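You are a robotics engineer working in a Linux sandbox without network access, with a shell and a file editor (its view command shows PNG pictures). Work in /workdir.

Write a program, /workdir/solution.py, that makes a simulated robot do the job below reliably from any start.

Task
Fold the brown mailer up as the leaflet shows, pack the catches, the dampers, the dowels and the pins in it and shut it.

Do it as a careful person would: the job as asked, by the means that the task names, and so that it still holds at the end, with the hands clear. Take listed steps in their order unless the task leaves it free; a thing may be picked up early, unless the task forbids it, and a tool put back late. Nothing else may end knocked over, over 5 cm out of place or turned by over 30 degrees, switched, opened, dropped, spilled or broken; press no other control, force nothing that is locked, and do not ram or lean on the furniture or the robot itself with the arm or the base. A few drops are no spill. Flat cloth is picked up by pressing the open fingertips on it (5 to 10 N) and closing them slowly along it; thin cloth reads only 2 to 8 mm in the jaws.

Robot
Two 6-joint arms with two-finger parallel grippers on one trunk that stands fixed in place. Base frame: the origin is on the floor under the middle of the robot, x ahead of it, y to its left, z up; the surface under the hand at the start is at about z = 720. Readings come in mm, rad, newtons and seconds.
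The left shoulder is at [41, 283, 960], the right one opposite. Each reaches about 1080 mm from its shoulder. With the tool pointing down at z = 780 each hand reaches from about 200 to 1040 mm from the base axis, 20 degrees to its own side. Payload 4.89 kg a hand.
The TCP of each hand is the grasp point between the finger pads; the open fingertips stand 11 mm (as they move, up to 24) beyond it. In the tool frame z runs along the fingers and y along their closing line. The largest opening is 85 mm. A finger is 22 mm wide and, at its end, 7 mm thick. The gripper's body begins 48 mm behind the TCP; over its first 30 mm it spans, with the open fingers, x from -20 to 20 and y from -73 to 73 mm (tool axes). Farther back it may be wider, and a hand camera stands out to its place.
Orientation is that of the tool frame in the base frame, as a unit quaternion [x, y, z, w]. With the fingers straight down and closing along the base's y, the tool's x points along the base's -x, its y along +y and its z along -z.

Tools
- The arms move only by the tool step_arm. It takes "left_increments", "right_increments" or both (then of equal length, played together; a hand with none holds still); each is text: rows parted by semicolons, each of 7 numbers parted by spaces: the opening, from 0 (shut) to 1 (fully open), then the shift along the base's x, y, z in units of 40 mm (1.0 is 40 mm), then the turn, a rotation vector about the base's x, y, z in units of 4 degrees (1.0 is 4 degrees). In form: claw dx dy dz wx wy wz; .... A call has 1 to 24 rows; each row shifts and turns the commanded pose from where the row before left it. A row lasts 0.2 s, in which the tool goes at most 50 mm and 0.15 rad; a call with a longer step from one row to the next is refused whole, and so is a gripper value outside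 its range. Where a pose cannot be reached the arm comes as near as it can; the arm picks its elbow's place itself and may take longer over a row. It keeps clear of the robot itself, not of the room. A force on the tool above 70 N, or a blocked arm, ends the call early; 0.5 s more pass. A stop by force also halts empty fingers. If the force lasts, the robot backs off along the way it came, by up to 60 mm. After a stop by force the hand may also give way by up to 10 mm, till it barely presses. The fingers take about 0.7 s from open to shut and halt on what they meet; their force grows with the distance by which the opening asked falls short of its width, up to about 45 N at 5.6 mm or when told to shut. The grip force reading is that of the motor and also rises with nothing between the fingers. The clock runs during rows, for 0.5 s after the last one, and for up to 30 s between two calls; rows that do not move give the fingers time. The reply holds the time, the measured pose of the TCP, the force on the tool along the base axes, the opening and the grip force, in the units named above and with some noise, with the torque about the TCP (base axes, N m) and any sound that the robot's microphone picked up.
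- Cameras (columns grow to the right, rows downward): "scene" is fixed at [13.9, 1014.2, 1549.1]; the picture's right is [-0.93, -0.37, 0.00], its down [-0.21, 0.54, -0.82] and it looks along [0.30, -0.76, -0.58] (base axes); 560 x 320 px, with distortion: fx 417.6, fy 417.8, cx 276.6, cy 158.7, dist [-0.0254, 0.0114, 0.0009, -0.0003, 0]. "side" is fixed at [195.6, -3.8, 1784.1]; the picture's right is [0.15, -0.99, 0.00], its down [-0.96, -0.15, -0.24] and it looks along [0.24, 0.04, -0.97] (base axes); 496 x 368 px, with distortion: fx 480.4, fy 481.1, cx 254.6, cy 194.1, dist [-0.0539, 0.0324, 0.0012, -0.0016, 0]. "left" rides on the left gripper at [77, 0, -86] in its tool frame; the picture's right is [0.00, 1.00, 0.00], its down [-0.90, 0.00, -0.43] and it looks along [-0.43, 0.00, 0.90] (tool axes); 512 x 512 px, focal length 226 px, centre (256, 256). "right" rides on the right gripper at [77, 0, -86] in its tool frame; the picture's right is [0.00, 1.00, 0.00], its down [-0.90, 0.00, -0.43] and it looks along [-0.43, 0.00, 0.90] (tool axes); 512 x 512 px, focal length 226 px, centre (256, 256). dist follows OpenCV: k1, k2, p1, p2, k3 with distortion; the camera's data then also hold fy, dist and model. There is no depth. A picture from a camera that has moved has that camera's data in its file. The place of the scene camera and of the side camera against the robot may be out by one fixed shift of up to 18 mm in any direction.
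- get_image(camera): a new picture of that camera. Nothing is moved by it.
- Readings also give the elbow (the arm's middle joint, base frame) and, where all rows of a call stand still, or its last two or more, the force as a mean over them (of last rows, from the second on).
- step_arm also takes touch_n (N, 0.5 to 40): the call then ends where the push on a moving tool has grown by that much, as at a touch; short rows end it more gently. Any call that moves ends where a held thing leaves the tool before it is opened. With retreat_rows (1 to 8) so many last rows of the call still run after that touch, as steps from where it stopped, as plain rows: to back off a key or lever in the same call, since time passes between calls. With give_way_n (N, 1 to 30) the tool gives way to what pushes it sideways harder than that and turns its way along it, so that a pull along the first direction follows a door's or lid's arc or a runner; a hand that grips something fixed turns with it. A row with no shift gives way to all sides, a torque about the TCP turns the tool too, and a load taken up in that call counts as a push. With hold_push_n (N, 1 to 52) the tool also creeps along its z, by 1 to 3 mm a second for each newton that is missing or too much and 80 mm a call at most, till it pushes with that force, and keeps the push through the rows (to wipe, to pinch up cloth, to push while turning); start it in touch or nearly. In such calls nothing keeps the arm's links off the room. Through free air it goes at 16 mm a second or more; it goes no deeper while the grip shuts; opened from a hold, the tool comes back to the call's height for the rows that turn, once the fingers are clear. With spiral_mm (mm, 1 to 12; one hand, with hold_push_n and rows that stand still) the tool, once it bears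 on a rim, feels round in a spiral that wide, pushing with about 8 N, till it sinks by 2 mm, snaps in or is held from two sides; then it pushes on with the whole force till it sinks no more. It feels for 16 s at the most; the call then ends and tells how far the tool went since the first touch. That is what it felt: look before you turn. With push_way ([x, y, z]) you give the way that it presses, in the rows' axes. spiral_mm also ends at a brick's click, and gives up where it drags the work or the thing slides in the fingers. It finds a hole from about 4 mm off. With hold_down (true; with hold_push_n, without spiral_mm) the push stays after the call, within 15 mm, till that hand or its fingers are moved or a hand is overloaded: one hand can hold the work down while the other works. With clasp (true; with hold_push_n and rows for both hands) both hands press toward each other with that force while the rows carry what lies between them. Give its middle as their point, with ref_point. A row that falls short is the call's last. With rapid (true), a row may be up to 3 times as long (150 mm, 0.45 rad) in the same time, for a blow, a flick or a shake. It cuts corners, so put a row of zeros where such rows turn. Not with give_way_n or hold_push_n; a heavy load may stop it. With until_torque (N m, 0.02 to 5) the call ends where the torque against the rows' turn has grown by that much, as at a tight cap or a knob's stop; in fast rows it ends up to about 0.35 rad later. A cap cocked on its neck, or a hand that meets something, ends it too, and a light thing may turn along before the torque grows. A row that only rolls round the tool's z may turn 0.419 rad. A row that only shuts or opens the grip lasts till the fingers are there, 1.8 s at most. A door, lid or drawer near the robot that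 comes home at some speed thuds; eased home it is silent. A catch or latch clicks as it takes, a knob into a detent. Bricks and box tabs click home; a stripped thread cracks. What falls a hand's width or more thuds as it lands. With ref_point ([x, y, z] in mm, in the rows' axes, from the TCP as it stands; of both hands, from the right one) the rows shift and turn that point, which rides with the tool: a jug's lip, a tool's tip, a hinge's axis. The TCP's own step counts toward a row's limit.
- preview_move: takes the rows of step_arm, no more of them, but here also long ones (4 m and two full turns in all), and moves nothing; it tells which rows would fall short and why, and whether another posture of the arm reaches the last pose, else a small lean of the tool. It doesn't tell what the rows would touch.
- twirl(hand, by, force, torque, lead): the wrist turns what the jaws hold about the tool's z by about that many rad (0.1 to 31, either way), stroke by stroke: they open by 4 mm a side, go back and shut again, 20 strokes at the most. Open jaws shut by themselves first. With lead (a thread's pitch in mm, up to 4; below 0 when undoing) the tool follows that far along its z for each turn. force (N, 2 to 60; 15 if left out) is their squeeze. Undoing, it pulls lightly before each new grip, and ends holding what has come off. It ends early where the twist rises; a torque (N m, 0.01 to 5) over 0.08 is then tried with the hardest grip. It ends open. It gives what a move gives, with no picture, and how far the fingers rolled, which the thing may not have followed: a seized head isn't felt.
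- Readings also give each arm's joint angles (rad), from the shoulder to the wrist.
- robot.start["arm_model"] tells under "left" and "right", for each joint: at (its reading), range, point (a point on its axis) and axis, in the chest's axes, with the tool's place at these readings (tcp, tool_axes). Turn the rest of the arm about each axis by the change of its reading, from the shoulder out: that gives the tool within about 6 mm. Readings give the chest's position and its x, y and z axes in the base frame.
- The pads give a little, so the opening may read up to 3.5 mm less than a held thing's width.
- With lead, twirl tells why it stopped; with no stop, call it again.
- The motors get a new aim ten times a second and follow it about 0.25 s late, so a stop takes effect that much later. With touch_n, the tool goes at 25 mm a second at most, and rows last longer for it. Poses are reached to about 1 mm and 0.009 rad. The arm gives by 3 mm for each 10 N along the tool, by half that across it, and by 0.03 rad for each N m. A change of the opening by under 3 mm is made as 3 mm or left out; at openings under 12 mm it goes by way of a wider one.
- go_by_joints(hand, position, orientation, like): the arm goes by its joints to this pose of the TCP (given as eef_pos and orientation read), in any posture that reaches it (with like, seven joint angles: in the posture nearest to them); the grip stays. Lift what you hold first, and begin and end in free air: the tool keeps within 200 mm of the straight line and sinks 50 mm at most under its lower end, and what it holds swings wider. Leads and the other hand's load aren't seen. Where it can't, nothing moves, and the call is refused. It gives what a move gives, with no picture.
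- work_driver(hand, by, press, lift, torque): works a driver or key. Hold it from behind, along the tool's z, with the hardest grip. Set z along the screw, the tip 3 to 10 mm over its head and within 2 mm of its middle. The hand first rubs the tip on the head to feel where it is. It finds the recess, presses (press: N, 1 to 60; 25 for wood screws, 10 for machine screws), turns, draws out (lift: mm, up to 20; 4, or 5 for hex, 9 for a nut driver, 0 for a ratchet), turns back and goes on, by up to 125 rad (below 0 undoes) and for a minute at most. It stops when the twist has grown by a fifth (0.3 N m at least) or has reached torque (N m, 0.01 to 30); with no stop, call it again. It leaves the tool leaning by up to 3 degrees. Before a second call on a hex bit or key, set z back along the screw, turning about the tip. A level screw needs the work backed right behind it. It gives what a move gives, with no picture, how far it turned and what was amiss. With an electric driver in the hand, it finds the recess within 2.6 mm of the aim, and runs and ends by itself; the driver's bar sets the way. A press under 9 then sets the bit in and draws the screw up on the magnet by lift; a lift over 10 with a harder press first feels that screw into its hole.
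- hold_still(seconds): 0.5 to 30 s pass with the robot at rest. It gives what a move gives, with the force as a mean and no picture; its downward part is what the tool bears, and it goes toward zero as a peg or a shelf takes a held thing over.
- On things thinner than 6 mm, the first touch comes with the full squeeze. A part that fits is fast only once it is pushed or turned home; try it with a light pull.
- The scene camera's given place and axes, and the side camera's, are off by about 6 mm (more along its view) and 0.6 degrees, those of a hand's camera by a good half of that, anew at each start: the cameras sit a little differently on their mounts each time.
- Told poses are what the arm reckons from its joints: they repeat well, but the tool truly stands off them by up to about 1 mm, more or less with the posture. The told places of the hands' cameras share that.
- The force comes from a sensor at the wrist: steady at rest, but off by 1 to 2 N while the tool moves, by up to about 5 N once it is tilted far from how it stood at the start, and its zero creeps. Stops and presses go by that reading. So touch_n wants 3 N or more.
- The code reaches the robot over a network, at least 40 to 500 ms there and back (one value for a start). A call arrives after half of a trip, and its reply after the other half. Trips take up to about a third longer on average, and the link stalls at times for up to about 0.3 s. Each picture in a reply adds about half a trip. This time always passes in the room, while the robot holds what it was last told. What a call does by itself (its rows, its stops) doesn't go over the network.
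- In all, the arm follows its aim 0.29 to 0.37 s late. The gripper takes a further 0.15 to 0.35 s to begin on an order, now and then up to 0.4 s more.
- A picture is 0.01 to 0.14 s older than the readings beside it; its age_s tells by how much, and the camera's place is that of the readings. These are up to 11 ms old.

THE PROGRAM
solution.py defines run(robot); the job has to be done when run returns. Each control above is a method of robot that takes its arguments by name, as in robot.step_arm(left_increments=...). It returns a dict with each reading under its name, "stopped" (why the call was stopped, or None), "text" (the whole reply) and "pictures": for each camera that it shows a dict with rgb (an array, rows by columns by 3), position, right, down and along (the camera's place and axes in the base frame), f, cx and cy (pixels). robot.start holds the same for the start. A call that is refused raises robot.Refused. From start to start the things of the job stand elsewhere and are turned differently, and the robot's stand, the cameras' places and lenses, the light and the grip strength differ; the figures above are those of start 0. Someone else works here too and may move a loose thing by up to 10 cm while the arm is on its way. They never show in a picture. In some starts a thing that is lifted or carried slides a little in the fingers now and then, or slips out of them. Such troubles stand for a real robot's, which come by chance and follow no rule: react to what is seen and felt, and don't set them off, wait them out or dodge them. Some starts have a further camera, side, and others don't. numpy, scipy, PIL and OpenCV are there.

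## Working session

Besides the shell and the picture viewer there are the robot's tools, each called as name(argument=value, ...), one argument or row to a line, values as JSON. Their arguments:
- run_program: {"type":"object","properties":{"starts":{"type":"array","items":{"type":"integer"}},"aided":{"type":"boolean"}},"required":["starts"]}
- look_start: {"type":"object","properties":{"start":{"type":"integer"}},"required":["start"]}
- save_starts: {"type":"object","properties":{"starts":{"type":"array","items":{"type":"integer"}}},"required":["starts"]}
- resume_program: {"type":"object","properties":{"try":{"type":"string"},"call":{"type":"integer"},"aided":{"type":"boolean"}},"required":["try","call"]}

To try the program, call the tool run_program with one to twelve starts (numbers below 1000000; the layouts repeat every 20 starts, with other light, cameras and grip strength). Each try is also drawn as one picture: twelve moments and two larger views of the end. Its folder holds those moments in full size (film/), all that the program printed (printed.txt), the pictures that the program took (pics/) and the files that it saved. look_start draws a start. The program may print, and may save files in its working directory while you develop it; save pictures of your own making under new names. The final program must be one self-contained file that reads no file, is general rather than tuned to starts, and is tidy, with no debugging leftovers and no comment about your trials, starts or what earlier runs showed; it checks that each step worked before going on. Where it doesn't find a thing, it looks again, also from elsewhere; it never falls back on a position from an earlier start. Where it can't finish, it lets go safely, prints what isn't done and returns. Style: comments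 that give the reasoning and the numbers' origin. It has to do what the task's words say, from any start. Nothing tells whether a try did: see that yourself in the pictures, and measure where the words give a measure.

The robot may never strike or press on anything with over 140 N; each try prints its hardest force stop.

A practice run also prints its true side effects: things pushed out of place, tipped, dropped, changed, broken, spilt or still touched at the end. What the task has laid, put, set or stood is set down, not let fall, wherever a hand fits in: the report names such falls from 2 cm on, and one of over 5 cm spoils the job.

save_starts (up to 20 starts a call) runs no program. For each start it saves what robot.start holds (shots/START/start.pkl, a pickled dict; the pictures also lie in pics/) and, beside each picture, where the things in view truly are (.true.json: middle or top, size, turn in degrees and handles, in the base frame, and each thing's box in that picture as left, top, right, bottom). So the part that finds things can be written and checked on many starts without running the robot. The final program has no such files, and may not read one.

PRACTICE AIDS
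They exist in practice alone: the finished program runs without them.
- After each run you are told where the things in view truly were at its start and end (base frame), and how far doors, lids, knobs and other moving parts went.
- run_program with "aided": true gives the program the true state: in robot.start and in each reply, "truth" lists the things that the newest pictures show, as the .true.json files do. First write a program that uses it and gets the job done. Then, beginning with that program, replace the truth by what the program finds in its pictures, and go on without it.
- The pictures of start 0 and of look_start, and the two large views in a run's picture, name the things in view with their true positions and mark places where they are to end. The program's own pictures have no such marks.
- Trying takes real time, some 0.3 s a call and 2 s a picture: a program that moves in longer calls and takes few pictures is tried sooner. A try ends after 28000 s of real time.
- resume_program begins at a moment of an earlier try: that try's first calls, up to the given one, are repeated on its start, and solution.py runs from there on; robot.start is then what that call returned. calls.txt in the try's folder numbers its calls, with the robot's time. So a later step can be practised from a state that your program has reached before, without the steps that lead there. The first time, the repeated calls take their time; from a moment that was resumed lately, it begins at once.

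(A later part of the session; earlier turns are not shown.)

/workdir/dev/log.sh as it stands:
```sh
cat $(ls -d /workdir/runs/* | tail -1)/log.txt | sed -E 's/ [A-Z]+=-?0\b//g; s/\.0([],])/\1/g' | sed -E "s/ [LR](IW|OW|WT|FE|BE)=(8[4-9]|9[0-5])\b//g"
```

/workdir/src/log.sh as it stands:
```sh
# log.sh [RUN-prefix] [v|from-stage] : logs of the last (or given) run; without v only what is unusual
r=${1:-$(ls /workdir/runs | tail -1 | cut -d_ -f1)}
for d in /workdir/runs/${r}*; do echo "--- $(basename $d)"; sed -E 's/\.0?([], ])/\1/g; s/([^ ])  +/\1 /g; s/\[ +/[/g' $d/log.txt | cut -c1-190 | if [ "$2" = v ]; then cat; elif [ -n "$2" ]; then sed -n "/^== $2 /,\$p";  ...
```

run_program(
  starts=[27,22,25,28,30,39],
  aided=true,
)

```text
start 27: the program ran to its end; ended at 792 s after 272 calls; force stops 0; side effects: none; picture: runs/060_start27/film.png
truly, at the start (base frame, mm): brown mailer middle [662.0, 110.0, 721.0], turned 97.0 degrees; catches middle [530.0, 300.0, 729.0], turned -40.0 degrees; brown mailer inside top [658.0, 109.0, 723.0], turned 97.0 degrees; dampers middle [633.0, 408.0, 729.0], turned 88.0 degrees; dowels middle [827.0, -225.0, 729.0], turned 100.0 degrees; pins middle [627.0, -274.0, 729.0], turned 107.0 degrees; brown mailer right inner wall middle [639.0, 296.0, 721.0], turned to 0.0 degrees (shut 90.0, open 0.0); brown mailer right wall top middle [642.0, 265.0, 721.0], turned to 0.0 degrees (shut 90.0, open 0.0); brown mailer right outer wall middle [646.0, 235.0, 721.0], turned to -0.0 degrees (shut 90.0, open 0.0); brown mailer right front ear middle [727.0, 237.0, 721.0], turned to -0.0 degrees (shut 90.0, open 0.0); brown mailer right back ear middle [568.0, 217.0, 721.0], turned to 0.0 degrees (shut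 90.0, open 0.0); brown mailer right lid wing middle [487.0, 196.0, 721.0], turned to 0.0 degrees (shut 90.0, open 0.0); brown mailer front wall middle [742.0, 120.0, 721.0], turned to 0.0 degrees (shut 90.0, open 0.0); brown mailer back wall middle [581.0, 100.0, 721.0], turned to -0.0 degrees (shut 90.0, open 0.0); brown mailer left lid wing middle [514.0, -16.0, 721.0], turned to 0.0 degrees (shut 90.0, open 0.0); brown mailer left back ear middle [597.0, -18.0, 721.0], turned to 0.0 degrees (shut 90.0, open 0.0)
truly, at the end (base frame, mm): brown mailer middle [557.0, 2.0, 721.0], turned -90.0 degrees; brown mailer left wall top middle [558.0, 97.0, 777.0], turned to 87.7 degrees (shut 90.0, open 0.0); brown mailer right wall top middle [557.0, -93.0, 777.0], turned to 85.1 degrees (shut 90.0, open 0.0); brown mailer left outer wall middle [558.0, 100.0, 749.0], turned to 89.5 degrees (shut 90.0, open 0.0); brown mailer right outer wall middle [557.0, -97.0, 749.0], turned to 89.5 degrees (shut 90.0, open 0.0); brown mailer left inner wall middle [558.0, 93.0, 750.0], turned to 91.6 degrees (shut 90.0, open 0.0); brown mailer left lid wing middle [558.0, 88.0, 755.0], turned to 91.8 degrees (shut 90.0, open 0.0); brown mailer right inner wall middle [557.0, -90.0, 750.0], turned to 94.2 degrees (shut 90.0, open 0.0); brown mailer right lid wing middle [557.0, -81.0, 756.0], turned to 103.3 degrees (shut 90.0, open 0.0); brown mailer back wall middle [611.0, 1.0, 749.0], turned to 91.3 degrees (shut 90.0, open 0.0); brown mailer lid middle [558.0, 2.0, 775.0], turned to 90.2 degrees (shut 90.0, open 0.0); brown mailer tuck flap middle [506.0, 2.0, 750.0], turned to 89.3 degrees (shut 90.0, open 0.0); brown mailer front wall middle [503.0, 2.0, 749.0], turned to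 89.1 degrees (shut 90.0, open 0.0); mailer leaflet middle [983.0, 52.0, 853.0], turned -85.0 degrees
truly, parts that move: brown mailer right inner wall turns from 90 (shut) to 0 (open) degrees: 0 at the start, 0 to 110.5 on the way, 94.2 at the end; brown mailer right wall top turns from 90 (shut) to 0 (open) degrees: 0 at the start, 0 to 99.5 on the way, 85.1 at the end; brown mailer right outer wall turns from 90 (shut) to 0 (open) degrees: -0 at the start, -0.3 to 90.5 on the way, 89.5 at the end; brown mailer right front ear turns from 90 (shut) to 0 (open) degrees: -0 at the start, -0.2 to 166.1 on the way, 89.5 at the end; brown mailer right back ear turns from 90 (shut) to 0 (open) degrees: 0 at the start, -0.1 to 165.9 on the way, 89.5 at the end; brown mailer right lid wing turns from 90 (shut) to 0 (open) degrees: 0 at the start, 0 to 172 on the way, 103.3 at the end; brown mailer front wall turns from 90 (shut) to 0 (open) degrees: 0 at the start, -0.4 to 96.2 on the way, 89.1 at the end; brown mailer back wall turns from 90 (shut) to 0 (open) degrees: -0 at the start, -0 to 134.6 on the way, 91.3 at the end

start 22: the program ran to its end; ended at 542 s after 301 calls; force stops 0; side effects: none; picture: runs/060_start22/film.png
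truly, at the start (base frame, mm): brown mailer middle [589.0, 59.0, 721.0], turned 138.0 degrees; catches middle [547.0, 315.0, 729.0], turned 77.0 degrees; brown mailer inside top [587.0, 56.0, 723.0], turned 138.0 degrees; dampers middle [689.0, 275.0, 729.0], turned -37.0 degrees; dowels middle [546.0, -398.0, 729.0], turned -127.0 degrees; pins middle [628.0, -331.0, 729.0], turned -77.0 degrees; brown mailer left lid wing middle [561.0, -133.0, 721.0], turned to 0.0 degrees (shut 90.0, open 0.0); brown mailer left back ear middle [624.0, -79.0, 721.0], turned to 0.0 degrees (shut 90.0, open 0.0); brown mailer tuck flap middle [431.0, -118.0, 721.0], turned to -0.0 degrees (shut 90.0, open 0.0); brown mailer lid middle [482.0, -61.0, 721.0], turned to -0.0 degrees (shut 90.0, open 0.0); brown mailer left inner wall middle [729.0, -65.0, 721.0], turned to 0.0 degrees (shut 90.0, open 0.0); brown mailer left wall top middle [706.0, -45.0, 721.0], turned to 0.0 degrees (shut 90.0, open 0.0); brown mailer back wall middle [535.0, -2.0, 721.0], turned to -0.0 degrees (shut 90.0, open 0.0); brown mailer right front ear middle [554.0, 198.0, 721.0], turned to -0.0 degrees (shut 90.0, open 0.0); brown mailer left outer wall middle [683.0, -25.0, 721.0], turned to -0.0 degrees (shut 90.0, open 0.0); brown mailer front wall middle [644.0, 120.0, 721.0], turned to 0.0 degrees (shut 90.0, open 0.0)
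truly, at the end (base frame, mm): brown mailer middle [568.0, 61.0, 722.0], turned -179.0 degrees; catches middle [597.0, 350.0, 729.0], turned 89.0 degrees; brown mailer inside top [568.0, 57.0, 723.0], turned -179.0 degrees; dampers middle [689.0, 275.0, 729.0], turned -37.0 degrees; dowels middle [546.0, -398.0, 729.0], turned -127.0 degrees; pins middle [628.0, -331.0, 729.0], turned -77.0 degrees; brown mailer tuck flap middle [572.0, -176.0, 722.0], turned to 0.0 degrees (shut 90.0, open 0.0); brown mailer front wall middle [567.0, 142.0, 722.0], turned to 0.0 degrees (shut 90.0, open 0.0); brown mailer lid middle [571.0, -100.0, 722.0], turned to 0.0 degrees (shut 90.0, open 0.0); brown mailer left front ear middle [685.0, 143.0, 722.0], turned to 0.0 degrees (shut 90.0, open 0.0); brown mailer left lid wing middle [677.0, -99.0, 722.0], turned to 0.0 degrees (shut 90.0, open 0.0); brown mailer right front ear middle [448.0, 139.0, 722.0], turned to 0.0 degrees (shut 90.0, open 0.0); brown mailer right lid wing middle [464.0, -103.0, 722.0], turned to 0.0 degrees (shut 90.0, open 0.0); brown mailer left outer wall middle [694.0, 63.0, 721.0], turned to -0.0 degrees (shut 90.0, open 0.0); brown mailer back wall middle [569.0, -20.0, 722.0], turned to -0.0 degrees (shut 90.0, open 0.0); brown mailer left wall top middle [725.0, 64.0, 722.0], turned to 0.2 degrees (shut 90.0, open 0.0)
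truly, parts that move: brown mailer left lid wing turns from 90 (shut) to 0 (open) degrees: 0 at the start, 0 to 0 on the way, 0 at the end; brown mailer left back ear turns from 90 (shut) to 0 (open) degrees: 0 at the start, 0 to 0 on the way, 0 at the end; brown mailer tuck flap turns from 90 (shut) to 0 (open) degrees: -0 at the start, -0 to -0 on the way, 0 at the end; brown mailer lid turns from 90 (shut) to 0 (open) degrees: -0 at the start, -0 to -0 on the way, 0 at the end; brown mailer left inner wall turns from 90 (shut) to 0 (open) degrees: 0 at the start, 0 to 0 on the way, 0 at the end; brown mailer left wall top turns from 90 (shut) to 0 (open) degrees: 0 at the start, 0 to 0.2 on the way, 0.2 at the end; brown mailer back wall turns from 90 (shut) to 0 (open) degrees: -0 at the start, -0 to -0 on the way, -0 at the end; brown mailer right front ear turns from 90 (shut) to 0 (open) degrees: -0 at the start, -0 to -0 on the way, 0 at the end

start 25: the program ran to its end; ended at 899 s after 305 calls; force stops 0; side effects: none; picture: runs/060_start25/film.png
truly, at the start (base frame, mm): brown mailer middle [654.0, 48.0, 721.0], turned 173.0 degrees; catches middle [514.0, 342.0, 729.0], turned 33.0 degrees; brown mailer inside top [654.0, 44.0, 723.0], turned 173.0 degrees; dampers middle [523.0, 247.0, 729.0], turned -124.0 degrees; dowels middle [588.0, -363.0, 729.0], turned -138.0 degrees; pins middle [814.0, -279.0, 729.0], turned 78.0 degrees; brown mailer right lid wing middle [528.0, -100.0, 721.0], turned to 0.0 degrees (shut 90.0, open 0.0); brown mailer tuck flap middle [625.0, -188.0, 721.0], turned to -0.0 degrees (shut 90.0, open 0.0); brown mailer lid middle [634.0, -112.0, 721.0], turned to -0.0 degrees (shut 90.0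, open 0.0); brown mailer right back ear middle [527.0, -17.0, 721.0], turned to 0.0 degrees (shut 90.0, open 0.0); brown mailer back wall middle [644.0, -33.0, 721.0], turned to -0.0 degrees (shut 90.0, open 0.0); brown mailer right front ear middle [547.0, 142.0, 721.0], turned to -0.0 degrees (shut 90.0, open 0.0); brown mailer left lid wing middle [740.0, -127.0, 721.0], turned to 0.0 degrees (shut 90.0, open 0.0); brown mailer front wall middle [665.0, 128.0, 721.0], turned to 0.0 degrees (shut 90.0, open 0.0); brown mailer right outer wall middle [529.0, 63.0, 721.0], turned to -0.0 degrees (shut 90.0, open 0.0); brown mailer right wall top middle [499.0, 67.0, 721.0], turned to 0.0 degrees (shut 90.0, open 0.0)
truly, at the end (base frame, mm): brown mailer middle [549.0, -1.0, 721.0], turned -89.0 degrees; catches middle [529.0, 33.0, 732.0], turned 91.0 degrees; brown mailer right wall top middle [550.0, -97.0, 777.0], turned to 88.0 degrees (shut 90.0, open 0.0); brown mailer left wall top middle [549.0, 94.0, 777.0], turned to 83.6 degrees (shut 90.0, open 0.0); brown mailer right outer wall middle [550.0, -100.0, 749.0], turned to 89.5 degrees (shut 90.0, open 0.0); brown mailer left outer wall middle [549.0, 97.0, 749.0], turned to 89.5 degrees (shut 90.0, open 0.0); brown mailer right inner wall middle [550.0, -93.0, 750.0], turned to 91.2 degrees (shut 90.0, open 0.0); brown mailer left inner wall middle [549.0, 90.0, 750.0], turned to 95.6 degrees (shut 90.0, open 0.0); brown mailer left lid wing middle [549.0, 85.0, 756.0], turned to 93.4 degrees (shut 90.0, open 0.0); brown mailer right lid wing middle [550.0, -84.0, 756.0], turned to 103.3 degrees (shut 90.0, open 0.0); brown mailer back wall middle [603.0, -1.0, 749.0], turned to 91.2 degrees (shut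 90.0, open 0.0); brown mailer lid middle [550.0, -1.0, 776.0], turned to 89.7 degrees (shut 90.0, open 0.0); brown mailer tuck flap middle [498.0, -2.0, 751.0], turned to 89.8 degrees (shut 90.0, open 0.0); brown mailer front wall middle [495.0, -2.0, 749.0], turned to 89.2 degrees (shut 90.0, open 0.0); mailer leaflet middle [1005.0, -88.0, 853.0], turned -96.0 degrees
truly, parts that move: brown mailer right lid wing turns from 90 (shut) to 0 (open) degrees: 0 at the start, 0 to 172 on the way, 103.3 at the end; brown mailer tuck flap turns from 90 (shut) to 0 (open) degrees: -0 at the start, -1.3 to 111.1 on the way, 89.8 at the end; brown mailer lid turns from 90 (shut) to 0 (open) degrees: -0 at the start, -1.4 to 89.7 on the way, 89.7 at the end; brown mailer right back ear turns from 90 (shut) to 0 (open) degrees: 0 at the start, -0.1 to 164.4 on the way, 89.5 at the end; brown mailer back wall turns from 90 (shut) to 0 (open) degrees: -0 at the start, -0 to 134.8 on the way, 91.2 at the end; brown mailer right front ear turns from 90 (shut) to 0 (open) degrees: -0 at the start, -0.4 to 165.9 on the way, 89.5 at the end; brown mailer left lid wing turns from 90 (shut) to 0 (open) degrees: 0 at the start, 0 to 167.6 on the way, 93.4 at the end; brown mailer front wall turns from 90 (shut) to 0 (open) degrees: 0 at the start, -0.5 to 93.4 on the way, 89.2 at the end

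start 28: the program ran to its end; ended at 814 s after 325 calls; force stops 0; side effects: none; picture: runs/060_start28/film.png
truly, at the start (base frame, mm): brown mailer middle [680.0, -158.0, 721.0], turned 100.0 degrees; catches middle [574.0, 116.0, 729.0], turned 12.0 degrees; brown mailer inside top [676.0, -159.0, 723.0], turned 100.0 degrees; dampers middle [647.0, 195.0, 729.0], turned 145.0 degrees; dowels middle [718.0, -478.0, 729.0], turned -124.0 degrees; pins middle [462.0, -318.0, 729.0], turned -169.0 degrees; brown mailer left inner wall middle [714.0, -342.0, 721.0], turned to 0.0 degrees (shut 90.0, open 0.0); brown mailer left back ear middle [622.0, -289.0, 721.0], turned to 0.0 degrees (shut 90.0, open 0.0); brown mailer left lid wing middle [539.0, -293.0, 721.0], turned to 0.0 degrees (shut 90.0, open 0.0); brown mailer left wall top middle [708.0, -313.0, 721.0], turned to 0.0 degrees (shut 90.0, open 0.0); brown mailer left outer wall middle [702.0, -282.0, 721.0], turned to -0.0 degrees (shut 90.0, open 0.0); brown mailer right inner wall middle [646.0, 26.0, 721.0], turned to 0.0 degrees (shut 90.0, open 0.0); brown mailer right wall top middle [651.0, -4.0, 721.0], turned to 0.0 degrees (shut 90.0, open 0.0); brown mailer right back ear middle [579.0, -56.0, 721.0], turned to 0.0 degrees (shut 90.0, open 0.0); brown mailer right outer wall middle [657.0, -34.0, 721.0], turned to -0.0 degrees (shut 90.0, open 0.0); brown mailer left front ear middle [780.0, -260.0, 721.0], turned to -0.0 degrees (shut 90.0, open 0.0)
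truly, at the end (base frame, mm): brown mailer middle [508.0, -1.0, 721.0], turned -90.0 degrees; brown mailer right wall top middle [509.0, -96.0, 777.0], turned to 87.3 degrees (shut 90.0, open 0.0); brown mailer left wall top middle [507.0, 94.0, 777.0], turned to 88.6 degrees (shut 90.0, open 0.0); brown mailer right outer wall middle [509.0, -100.0, 749.0], turned to 89.5 degrees (shut 90.0, open 0.0); brown mailer left outer wall middle [507.0, 97.0, 749.0], turned to 89.5 degrees (shut 90.0, open 0.0); brown mailer right inner wall middle [509.0, -93.0, 750.0], turned to 92.0 degrees (shut 90.0, open 0.0); brown mailer left inner wall middle [507.0, 90.0, 750.0], turned to 90.7 degrees (shut 90.0, open 0.0); brown mailer left lid wing middle [507.0, 85.0, 756.0], turned to 91.2 degrees (shut 90.0, open 0.0); brown mailer right lid wing middle [508.0, -84.0, 756.0], turned to 103.3 degrees (shut 90.0, open 0.0); brown mailer back wall middle [561.0, -1.0, 749.0], turned to 91.3 degrees (shut 90.0, open 0.0); brown mailer lid middle [508.0, -1.0, 776.0], turned to 89.6 degrees (shut 90.0, open 0.0); brown mailer tuck flap middle [457.0, -2.0, 751.0], turned to 90.0 degrees (shut 90.0, open 0.0); brown mailer front wall middle [454.0, -2.0, 749.0], turned to 89.1 degrees (shut 90.0, open 0.0); mailer leaflet middle [940.0, -40.0, 853.0], turned -94.0 degrees
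truly, parts that move: brown mailer left inner wall turns from 90 (shut) to 0 (open) degrees: 0 at the start, 0 to 106.2 on the way, 90.7 at the end; brown mailer left back ear turns from 90 (shut) to 0 (open) degrees: 0 at the start, 0 to 165.6 on the way, 89.5 at the end; brown mailer left lid wing turns from 90 (shut) to 0 (open) degrees: 0 at the start, 0 to 168.3 on the way, 91.2 at the end; brown mailer left wall top turns from 90 (shut) to 0 (open) degrees: 0 at the start, 0 to 99.4 on the way, 88.6 at the end; brown mailer left outer wall turns from 90 (shut) to 0 (open) degrees: -0 at the start, -0.1 to 90.5 on the way, 89.5 at the end; brown mailer right inner wall turns from 90 (shut) to 0 (open) degrees: 0 at the start, 0 to 109.9 on the way, 92 at the end; brown mailer right wall top turns from 90 (shut) to 0 (open) degrees: 0 at the start, 0 to 98 on the way, 87.3 at the end; brown mailer right back ear turns from 90 (shut) to 0 (open) degrees: 0 at the start, -0.1 to 164.8 on the way, 89.5 at the end

start 30: the program ran to its end; ended at 804 s after 322 calls; force stops 0; side effects: none; picture: runs/060_start30/film.png
truly, at the start (base frame, mm): brown mailer middle [555.0, 110.0, 721.0], turned -120.0 degrees; catches middle [816.0, 228.0, 729.0], turned 131.0 degrees; brown mailer inside top [558.0, 108.0, 723.0], turned -120.0 degrees; dampers middle [476.0, 379.0, 729.0], turned 97.0 degrees; dowels middle [687.0, -183.0, 729.0], turned 16.0 degrees; pins middle [575.0, -169.0, 729.0], turned 33.0 degrees; brown mailer right lid wing middle [641.0, -64.0, 721.0], turned to 0.0 degrees (shut 90.0, open 0.0); brown mailer right back ear middle [564.0, -33.0, 721.0], turned to 0.0 degrees (shut 90.0, open 0.0); brown mailer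 left inner wall middle [649.0, 272.0, 721.0], turned to 0.0 degrees (shut 90.0, open 0.0); brown mailer left wall top middle [633.0, 246.0, 721.0], turned to 0.0 degrees (shut 90.0, open 0.0); brown mailer left outer wall middle [618.0, 219.0, 721.0], turned to -0.0 degrees (shut 90.0, open 0.0); brown mailer left front ear middle [545.0, 253.0, 721.0], turned to -0.0 degrees (shut 90.0, open 0.0); brown mailer lid middle [694.0, 29.0, 721.0], turned to -0.0 degrees (shut 90.0, open 0.0); brown mailer right wall top middle [476.0, -25.0, 721.0], turned to 0.0 degrees (shut 90.0, open 0.0); brown mailer right inner wall middle [461.0, -52.0, 721.0], turned to 0.0 degrees (shut 90.0, open 0.0); brown mailer right outer wall middle [491.0, 1.0, 721.0], turned to -0.0 degrees (shut 90.0, open 0.0)
truly, at the end (base frame, mm): brown mailer middle [509.0, 1.0, 721.0], turned -92.0 degrees; brown mailer right wall top middle [506.0, -94.0, 777.0], turned to 89.5 degrees (shut 90.0, open 0.0); brown mailer left wall top middle [511.0, 96.0, 777.0], turned to 86.7 degrees (shut 90.0, open 0.0); brown mailer right outer wall middle [506.0, -98.0, 749.0], turned to 89.5 degrees (shut 90.0, open 0.0); brown mailer left outer wall middle [512.0, 99.0, 749.0], turned to 89.5 degrees (shut 90.0, open 0.0); brown mailer right inner wall middle [506.0, -91.0, 750.0], turned to 89.7 degrees (shut 90.0, open 0.0); brown mailer left inner wall middle [511.0, 92.0, 750.0], turned to 92.5 degrees (shut 90.0, open 0.0); brown mailer left lid wing middle [511.0, 87.0, 755.0], turned to 92.4 degrees (shut 90.0, open 0.0); brown mailer right lid wing middle [506.0, -82.0, 755.0], turned to 103.3 degrees (shut 90.0, open 0.0); brown mailer back wall middle [562.0, -1.0, 749.0], turned to 91.3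 degrees (shut 90.0, open 0.0); brown mailer lid middle [509.0, 1.0, 775.0], turned to 90.4 degrees (shut 90.0, open 0.0); brown mailer tuck flap middle [457.0, 2.0, 749.0], turned to 89.1 degrees (shut 90.0, open 0.0); brown mailer front wall middle [454.0, 2.0, 749.0], turned to 89.1 degrees (shut 90.0, open 0.0); mailer leaflet middle [959.0, -70.0, 853.0], turned -88.0 degrees
truly, parts that move: brown mailer right lid wing turns from 90 (shut) to 0 (open) degrees: 0 at the start, 0 to 172 on the way, 103.3 at the end; brown mailer right back ear turns from 90 (shut) to 0 (open) degrees: 0 at the start, -0.1 to 157.9 on the way, 89.5 at the end; brown mailer left inner wall turns from 90 (shut) to 0 (open) degrees: 0 at the start, 0 to 108.5 on the way, 92.5 at the end; brown mailer left wall top turns from 90 (shut) to 0 (open) degrees: 0 at the start, 0 to 99.1 on the way, 86.7 at the end; brown mailer left outer wall turns from 90 (shut) to 0 (open) degrees: -0 at the start, -0.2 to 90.5 on the way, 89.5 at the end; brown mailer left front ear turns from 90 (shut) to 0 (open) degrees: -0 at the start, -0.4 to 164.4 on the way, 89.5 at the end; brown mailer lid turns from 90 (shut) to 0 (open) degrees: -0 at the start, -1.2 to 90.4 on the way, 90.4 at the end; brown mailer right wall top turns from 90 (shut) to 0 (open) degrees: 0 at the start, -0.4 to 99.1 on the way, 89.5 at the end

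start 39: the program ran to its end; ended at 715 s after 302 calls; force stops 0; side effects: none; picture: runs/060_start39/film.png
truly, at the start (base frame, mm): brown mailer middle [472.0, -94.0, 721.0], turned 20.0 degrees; catches middle [391.0, 368.0, 729.0], turned -116.0 degrees; brown mailer inside top [471.0, -90.0, 723.0], turned 20.0 degrees; dampers middle [525.0, 344.0, 729.0], turned -27.0 degrees; dowels middle [534.0, -358.0, 729.0], turned 105.0 degrees; pins middle [357.0, -382.0, 729.0], turned 144.0 degrees; brown mailer front wall middle [500.0, -170.0, 721.0], turned to 0.0 degrees (shut 90.0, open 0.0); brown mailer left front ear middle [388.0, -210.0, 721.0], turned to -0.0 degrees (shut 90.0, open 0.0); brown mailer right front ear middle [611.0, -128.0, 721.0], turned to -0.0 degrees (shut 90.0, open 0.0); brown mailer left outer wall middle [354.0, -137.0, 721.0], turned to -0.0 degrees (shut 90.0, open 0.0); brown mailer left wall top middle [325.0, -148.0, 721.0], turned to 0.0 degrees (shut 90.0, open 0.0); brown mailer right outer wall middle [590.0, -50.0, 721.0], turned to -0.0 degrees (shut 90.0, open 0.0); brown mailer left inner wall middle [296.0, -158.0, 721.0], turned to 0.0 degrees (shut 90.0, open 0.0); brown mailer right wall top middle [619.0, -40.0, 721.0], turned to 0.0 degrees (shut 90.0, open 0.0); brown mailer back wall middle [444.0, -17.0, 721.0], turned to -0.0 degrees (shut 90.0, open 0.0); brown mailer right lid wing middle [517.0, 95.0, 721.0], turned to 0.0 degrees (shut 90.0, open 0.0)
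truly, at the end (base frame, mm): brown mailer middle [510.0, -42.0, 721.0], turned -96.0 degrees; catches middle [494.0, -6.0, 732.0], turned -95.0 degrees; brown mailer inside top [514.0, -42.0, 723.0], turned -96.0 degrees; dampers middle [504.0, 31.0, 772.0], turned -89.0 degrees; dowels middle [567.0, -376.0, 729.0], turned 90.0 degrees; pins middle [467.0, -456.0, 729.0], turned 90.0 degrees; brown mailer tuck flap middle [527.0, -44.0, 900.0], turned to -1.1 degrees (shut 90.0, open 0.0); brown mailer right lid wing middle [538.0, -152.0, 827.0], turned to 0.1 degrees (shut 90.0, open 0.0); brown mailer lid middle [549.0, -46.0, 827.0], turned to 17.9 degrees (shut 90.0, open 0.0); brown mailer left lid wing middle [539.0, 42.0, 822.0], turned to 90.1 degrees (shut 90.0, open 0.0); brown mailer right wall top middle [501.0, -137.0, 777.0], turned to 78.9 degrees (shut 90.0, open 0.0); brown mailer left wall top middle [519.0, 53.0, 776.0], turned to 93.8 degrees (shut 90.0, open 0.0); brown mailer right inner wall middle [501.0, -133.0, 751.0], turned to 100.3 degrees (shut 90.0, open 0.0); brown mailer right outer wall middle [500.0, -140.0, 749.0], turned to 89.6 degrees (shut 90.0, open 0.0); brown mailer left outer wall middle [520.0, 56.0, 749.0], turned to 89.5 degrees (shut 90.0, open 0.0); brown mailer left inner wall middle [519.0, 49.0, 749.0], turned to 85.4 degrees (shut 90.0, open 0.0)
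truly, parts that move: brown mailer front wall turns from 90 (shut) to 0 (open) degrees: 0 at the start, -0.4 to 91.4 on the way, 90.4 at the end; brown mailer left front ear turns from 90 (shut) to 0 (open) degrees: -0 at the start, -0 to 166.6 on the way, 89.5 at the end; brown mailer right front ear turns from 90 (shut) to 0 (open) degrees: -0 at the start, -0.4 to 165.2 on the way, 89.5 at the end; brown mailer left outer wall turns from 90 (shut) to 0 (open) degrees: -0 at the start, -0.3 to 90.4 on the way, 89.5 at the end; brown mailer left wall top turns from 90 (shut) to 0 (open) degrees: 0 at the start, 0 to 95.8 on the way, 93.8 at the end; brown mailer right outer wall turns from 90 (shut) to 0 (open) degrees: -0 at the start, -0.4 to 90.5 on the way, 89.6 at the end; brown mailer left inner wall turns from 90 (shut) to 0 (open) degrees: 0 at the start, 0 to 107.1 on the way, 85.4 at the end; brown mailer right wall top turns from 90 (shut) to 0 (open) degrees: 0 at the start, 0 to 95.2 on the way, 78.9 at the end
```

```bash
cd /workdir; sh src/log.sh | grep -vE "deeper|clamp|^\["
```

```text
--- 060_start22
#35 cage [590.9 58 138 ] ag 0.65 [-2.1 0.1 -0.3] 
#45 cage [570.7 61.3 180.7] ag 0.55 [-2.9 0.2 -0.3] 
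#52 cage [571.1 61.2 180.7] ag 0.55 [-3.3 0.3 -0.3] 
#59 cage [570.8 61.2 180.7] ag 0.55 [-3 0.2 -0.3] 
#66 cage [568.6 59.7 181.3] ag 0.51 [-0.8 1.8 0.3] 
#73 cage [568.7 59.7 181.3] ag 0.54 [-0.8 1.8 0.3] 
#80 cage [570.8 61.1 180.7] ag 0.56 [-3 0.4 -0.4] 
#87 cage [568 60.9 181.3] ag 0.55 [-0.2 0.5 0.3] 
#94 cage [571.6 61 180.7] ag 0.56 [-3.7 0.5 -0.3] 
#101 cage [571.6 61.5 180.5] ag 0.53 [-3.8 0.1 -0.6] 
SNAG laying the blank ready: the blank does not come to its place.
#109 snag [2.1 -1.2 0.5] 
#120 cage [571.1 61.1 180.7] ag 0.56 [-3.3 0.4 -0.4] 
#127 cage [571.4 62.1 180.4] ag 0.51 [-3.7 -0.6 -0.7] 
#134 cage [571.6 61 180.7] ag 0.56 [-3.8 0.5 -0.4] 
#141 cage [571.4 61.3 180.6] ag 0.57 [-3.6 0.2 -0.4] 
#148 cage [571.6 61.2 180.7] ag 0.57 [-3.8 0.3 -0.4] 
#155 cage [571.3 61 180.7] ag 0.55 [-3.5 0.5 -0.3] 
#162 cage [571.5 60.9 180.7] ag 0.54 [-3.7 0.6 -0.3] 
#169 cage [571.3 61.2 180.6] ag 0.56 [-3.5 0.3 -0.4] 
#176 cage [571.1 61.7 180.6] ag 0.55 [-3.3 -0.2 -0.5] 
#183 cage [571.2 61.9 180.5] ag 0.53 [-3.4 -0.4 -0.5] 
#190 cage [568 61.6 180.9] ag 0.51 [-0.2 -0.2 -0.1] 
#197 cage [568.4 59.8 181.3] ag 0.54 [-0.6 1.6 0.3] 
SNAG laying the blank ready: the blank does not come to its place.
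#205 snag [2 -1.4 0.5] 
#216 cage [570.9 61.1 180.7] ag 0.55 [-3.1 0.4 -0.4] 
#223 cage [571.3 61.7 180.4] ag 0.51 [-3.5 -0.2 -0.6] 
#230 cage [571.2 60.9 180.7] ag 0.56 [-3.3 0.6 -0.4] 
#237 cage [570.8 61.1 180.7] ag 0.55 [-3 0.4 -0.3] 
#244 cage [570.9 61.5 180.6] ag 0.56 [-3.1 0 -0.4] 
#251 cage [571.5 62 180.4] ag 0.50 [-3.7 -0.5 -0.6] 
#258 cage [571.5 61.9 180.4] ag 0.52 [-3.7 -0.4 -0.6] 
#265 cage [568.1 61.1 181.1] ag 0.53 [-0.4 0.4 0.1] 
#272 cage [571.2 61.7 180.4] ag 0.52 [-3.4 -0.2 -0.6] 
#279 cage [568.3 60 181.4] ag 0.58 [-0.5 1.5 0.3] 
#286 cage [568.5 59.7 181.3] ag 0.54 [-0.7 1.8 0.3] 
#293 cage [568.3 60 181.4] ag 0.54 [-0.6 1.4 0.3] 
SNAG laying the blank ready: the blank does not come to its place.
#301 snag [2.3 -1.3 0.5] 
Not done: laying the blank ready
--- 060_start25
#120 rock 9 [-2.9 0.6 -0 ] LOW9
#137 rock 9 [2.6 0.1 -0 ] 
SNAG packing the pins: lost the pins.
#243 snag [-1 -1.6 1.1] 
#294 bent [-0.3 -0.4 0.4] BW91 L37 TF111
#297 in [-0.3 0.6 0.4] L66
The mailer is folded, packed and shut.
--- 060_start27
#109 rock 8 [-1.3 -0.2 -0.4] LOW8
#126 rock 9 [4 0.5 0.2] 
#260 bent [0.5 -1.5 0.5] BW91 L37 TF112
#263 in [0.8 -1.3 0.6] L65
The mailer is folded, packed and shut.
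--- 060_start28
SNAG the back and front walls: the front edge slipped off the finger.
#100 snag [0.6 -1.1 0.1] 
#161 rock 9 [-1.7 -0.3 -0.3] LOW9
#178 rock 7 [5.3 0.4 0.1] 
#314 bent [-0.1 -0.9 0.3] BW91 L36 TF112
#317 in [-0.1 -0.9 0.3] L65
The mailer is folded, packed and shut.
--- 060_start30
#107 rock 6 [-5.7 0.8 -0 ] FW83
SNAG raising the right side: a side wall has not risen.
#118 snag 2 [-1.2 0 -0.2] 
#125 look [497.3 13.1 -89.7] ag 0.75 [0.9 1.3 0.3] Rbe84 
#135 rock 5 [-5.2 -0.9 -0.7] FW85 ROW0
SNAG raising the right side: a side wall has not risen.
#145 snag [-0.4 -0.7 0.2] 
#152 look [494.3 -0.4 -91.3] ag 0.76 [0.4 1.3 -0.3] Rbe79 
#159 rock 10 [-3.1 -0.5 -0.4] LOW10
#176 rock 9 [3.2 -0.5 0.4] 
#311 bent [0.6 -0.7 0.3] BW91 L36 TF114
#314 in [0.6 -0.7 0.3] L66
The mailer is folded, packed and shut.
--- 060_start39
#127 rock 5 [-4.2 0.9 -0.6] FW88 LOW5
#144 rock 9 [1.8 0.7 -0 ] 
SNAG locking the left side: the inner wall has not come down.
#204 snag 9 [-3.2 9 -5.3] LLW89
#211 look [479.1 -0.2 -90.2] ag 0.78 [1.2 -3.1 0.6] Ba78 Li28 Lbe21 Lo120 Lw81 | LIW32 LLW84 LOW74 LWT73
SNAG packing the dampers: lost the dampers.
#256 snag [41.4 31.9 -5.3] LIW85 LLW90 LWT94 L18
#263 look [498.6 -3.2 -88 ] ag 0.16 [-37.6 -15 7.7] Fr99 Li22 Rw6 
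SNAG packing the dampers: cannot find the dampers.
#279 snag [-0.6 0.6 -0 ] 
SNAG packing the dampers: cannot find the dampers.
#302 snag [-0.7 -0.1 -0.3] 
Not done: packing the dampers
```

```bash
cd /workdir; ls; wc -l src/*
```

```text
__pycache__
dev
pics
runs
shots
solution.py
src
start0
  247 src/a_base.py
  397 src/b_see.py
  289 src/c_lay.py
  426 src/d_fold.py
   31 src/e_main.py
    3 src/log.sh
   13 src/mk.py
   82 src/z_dev.py
 1488 total
```

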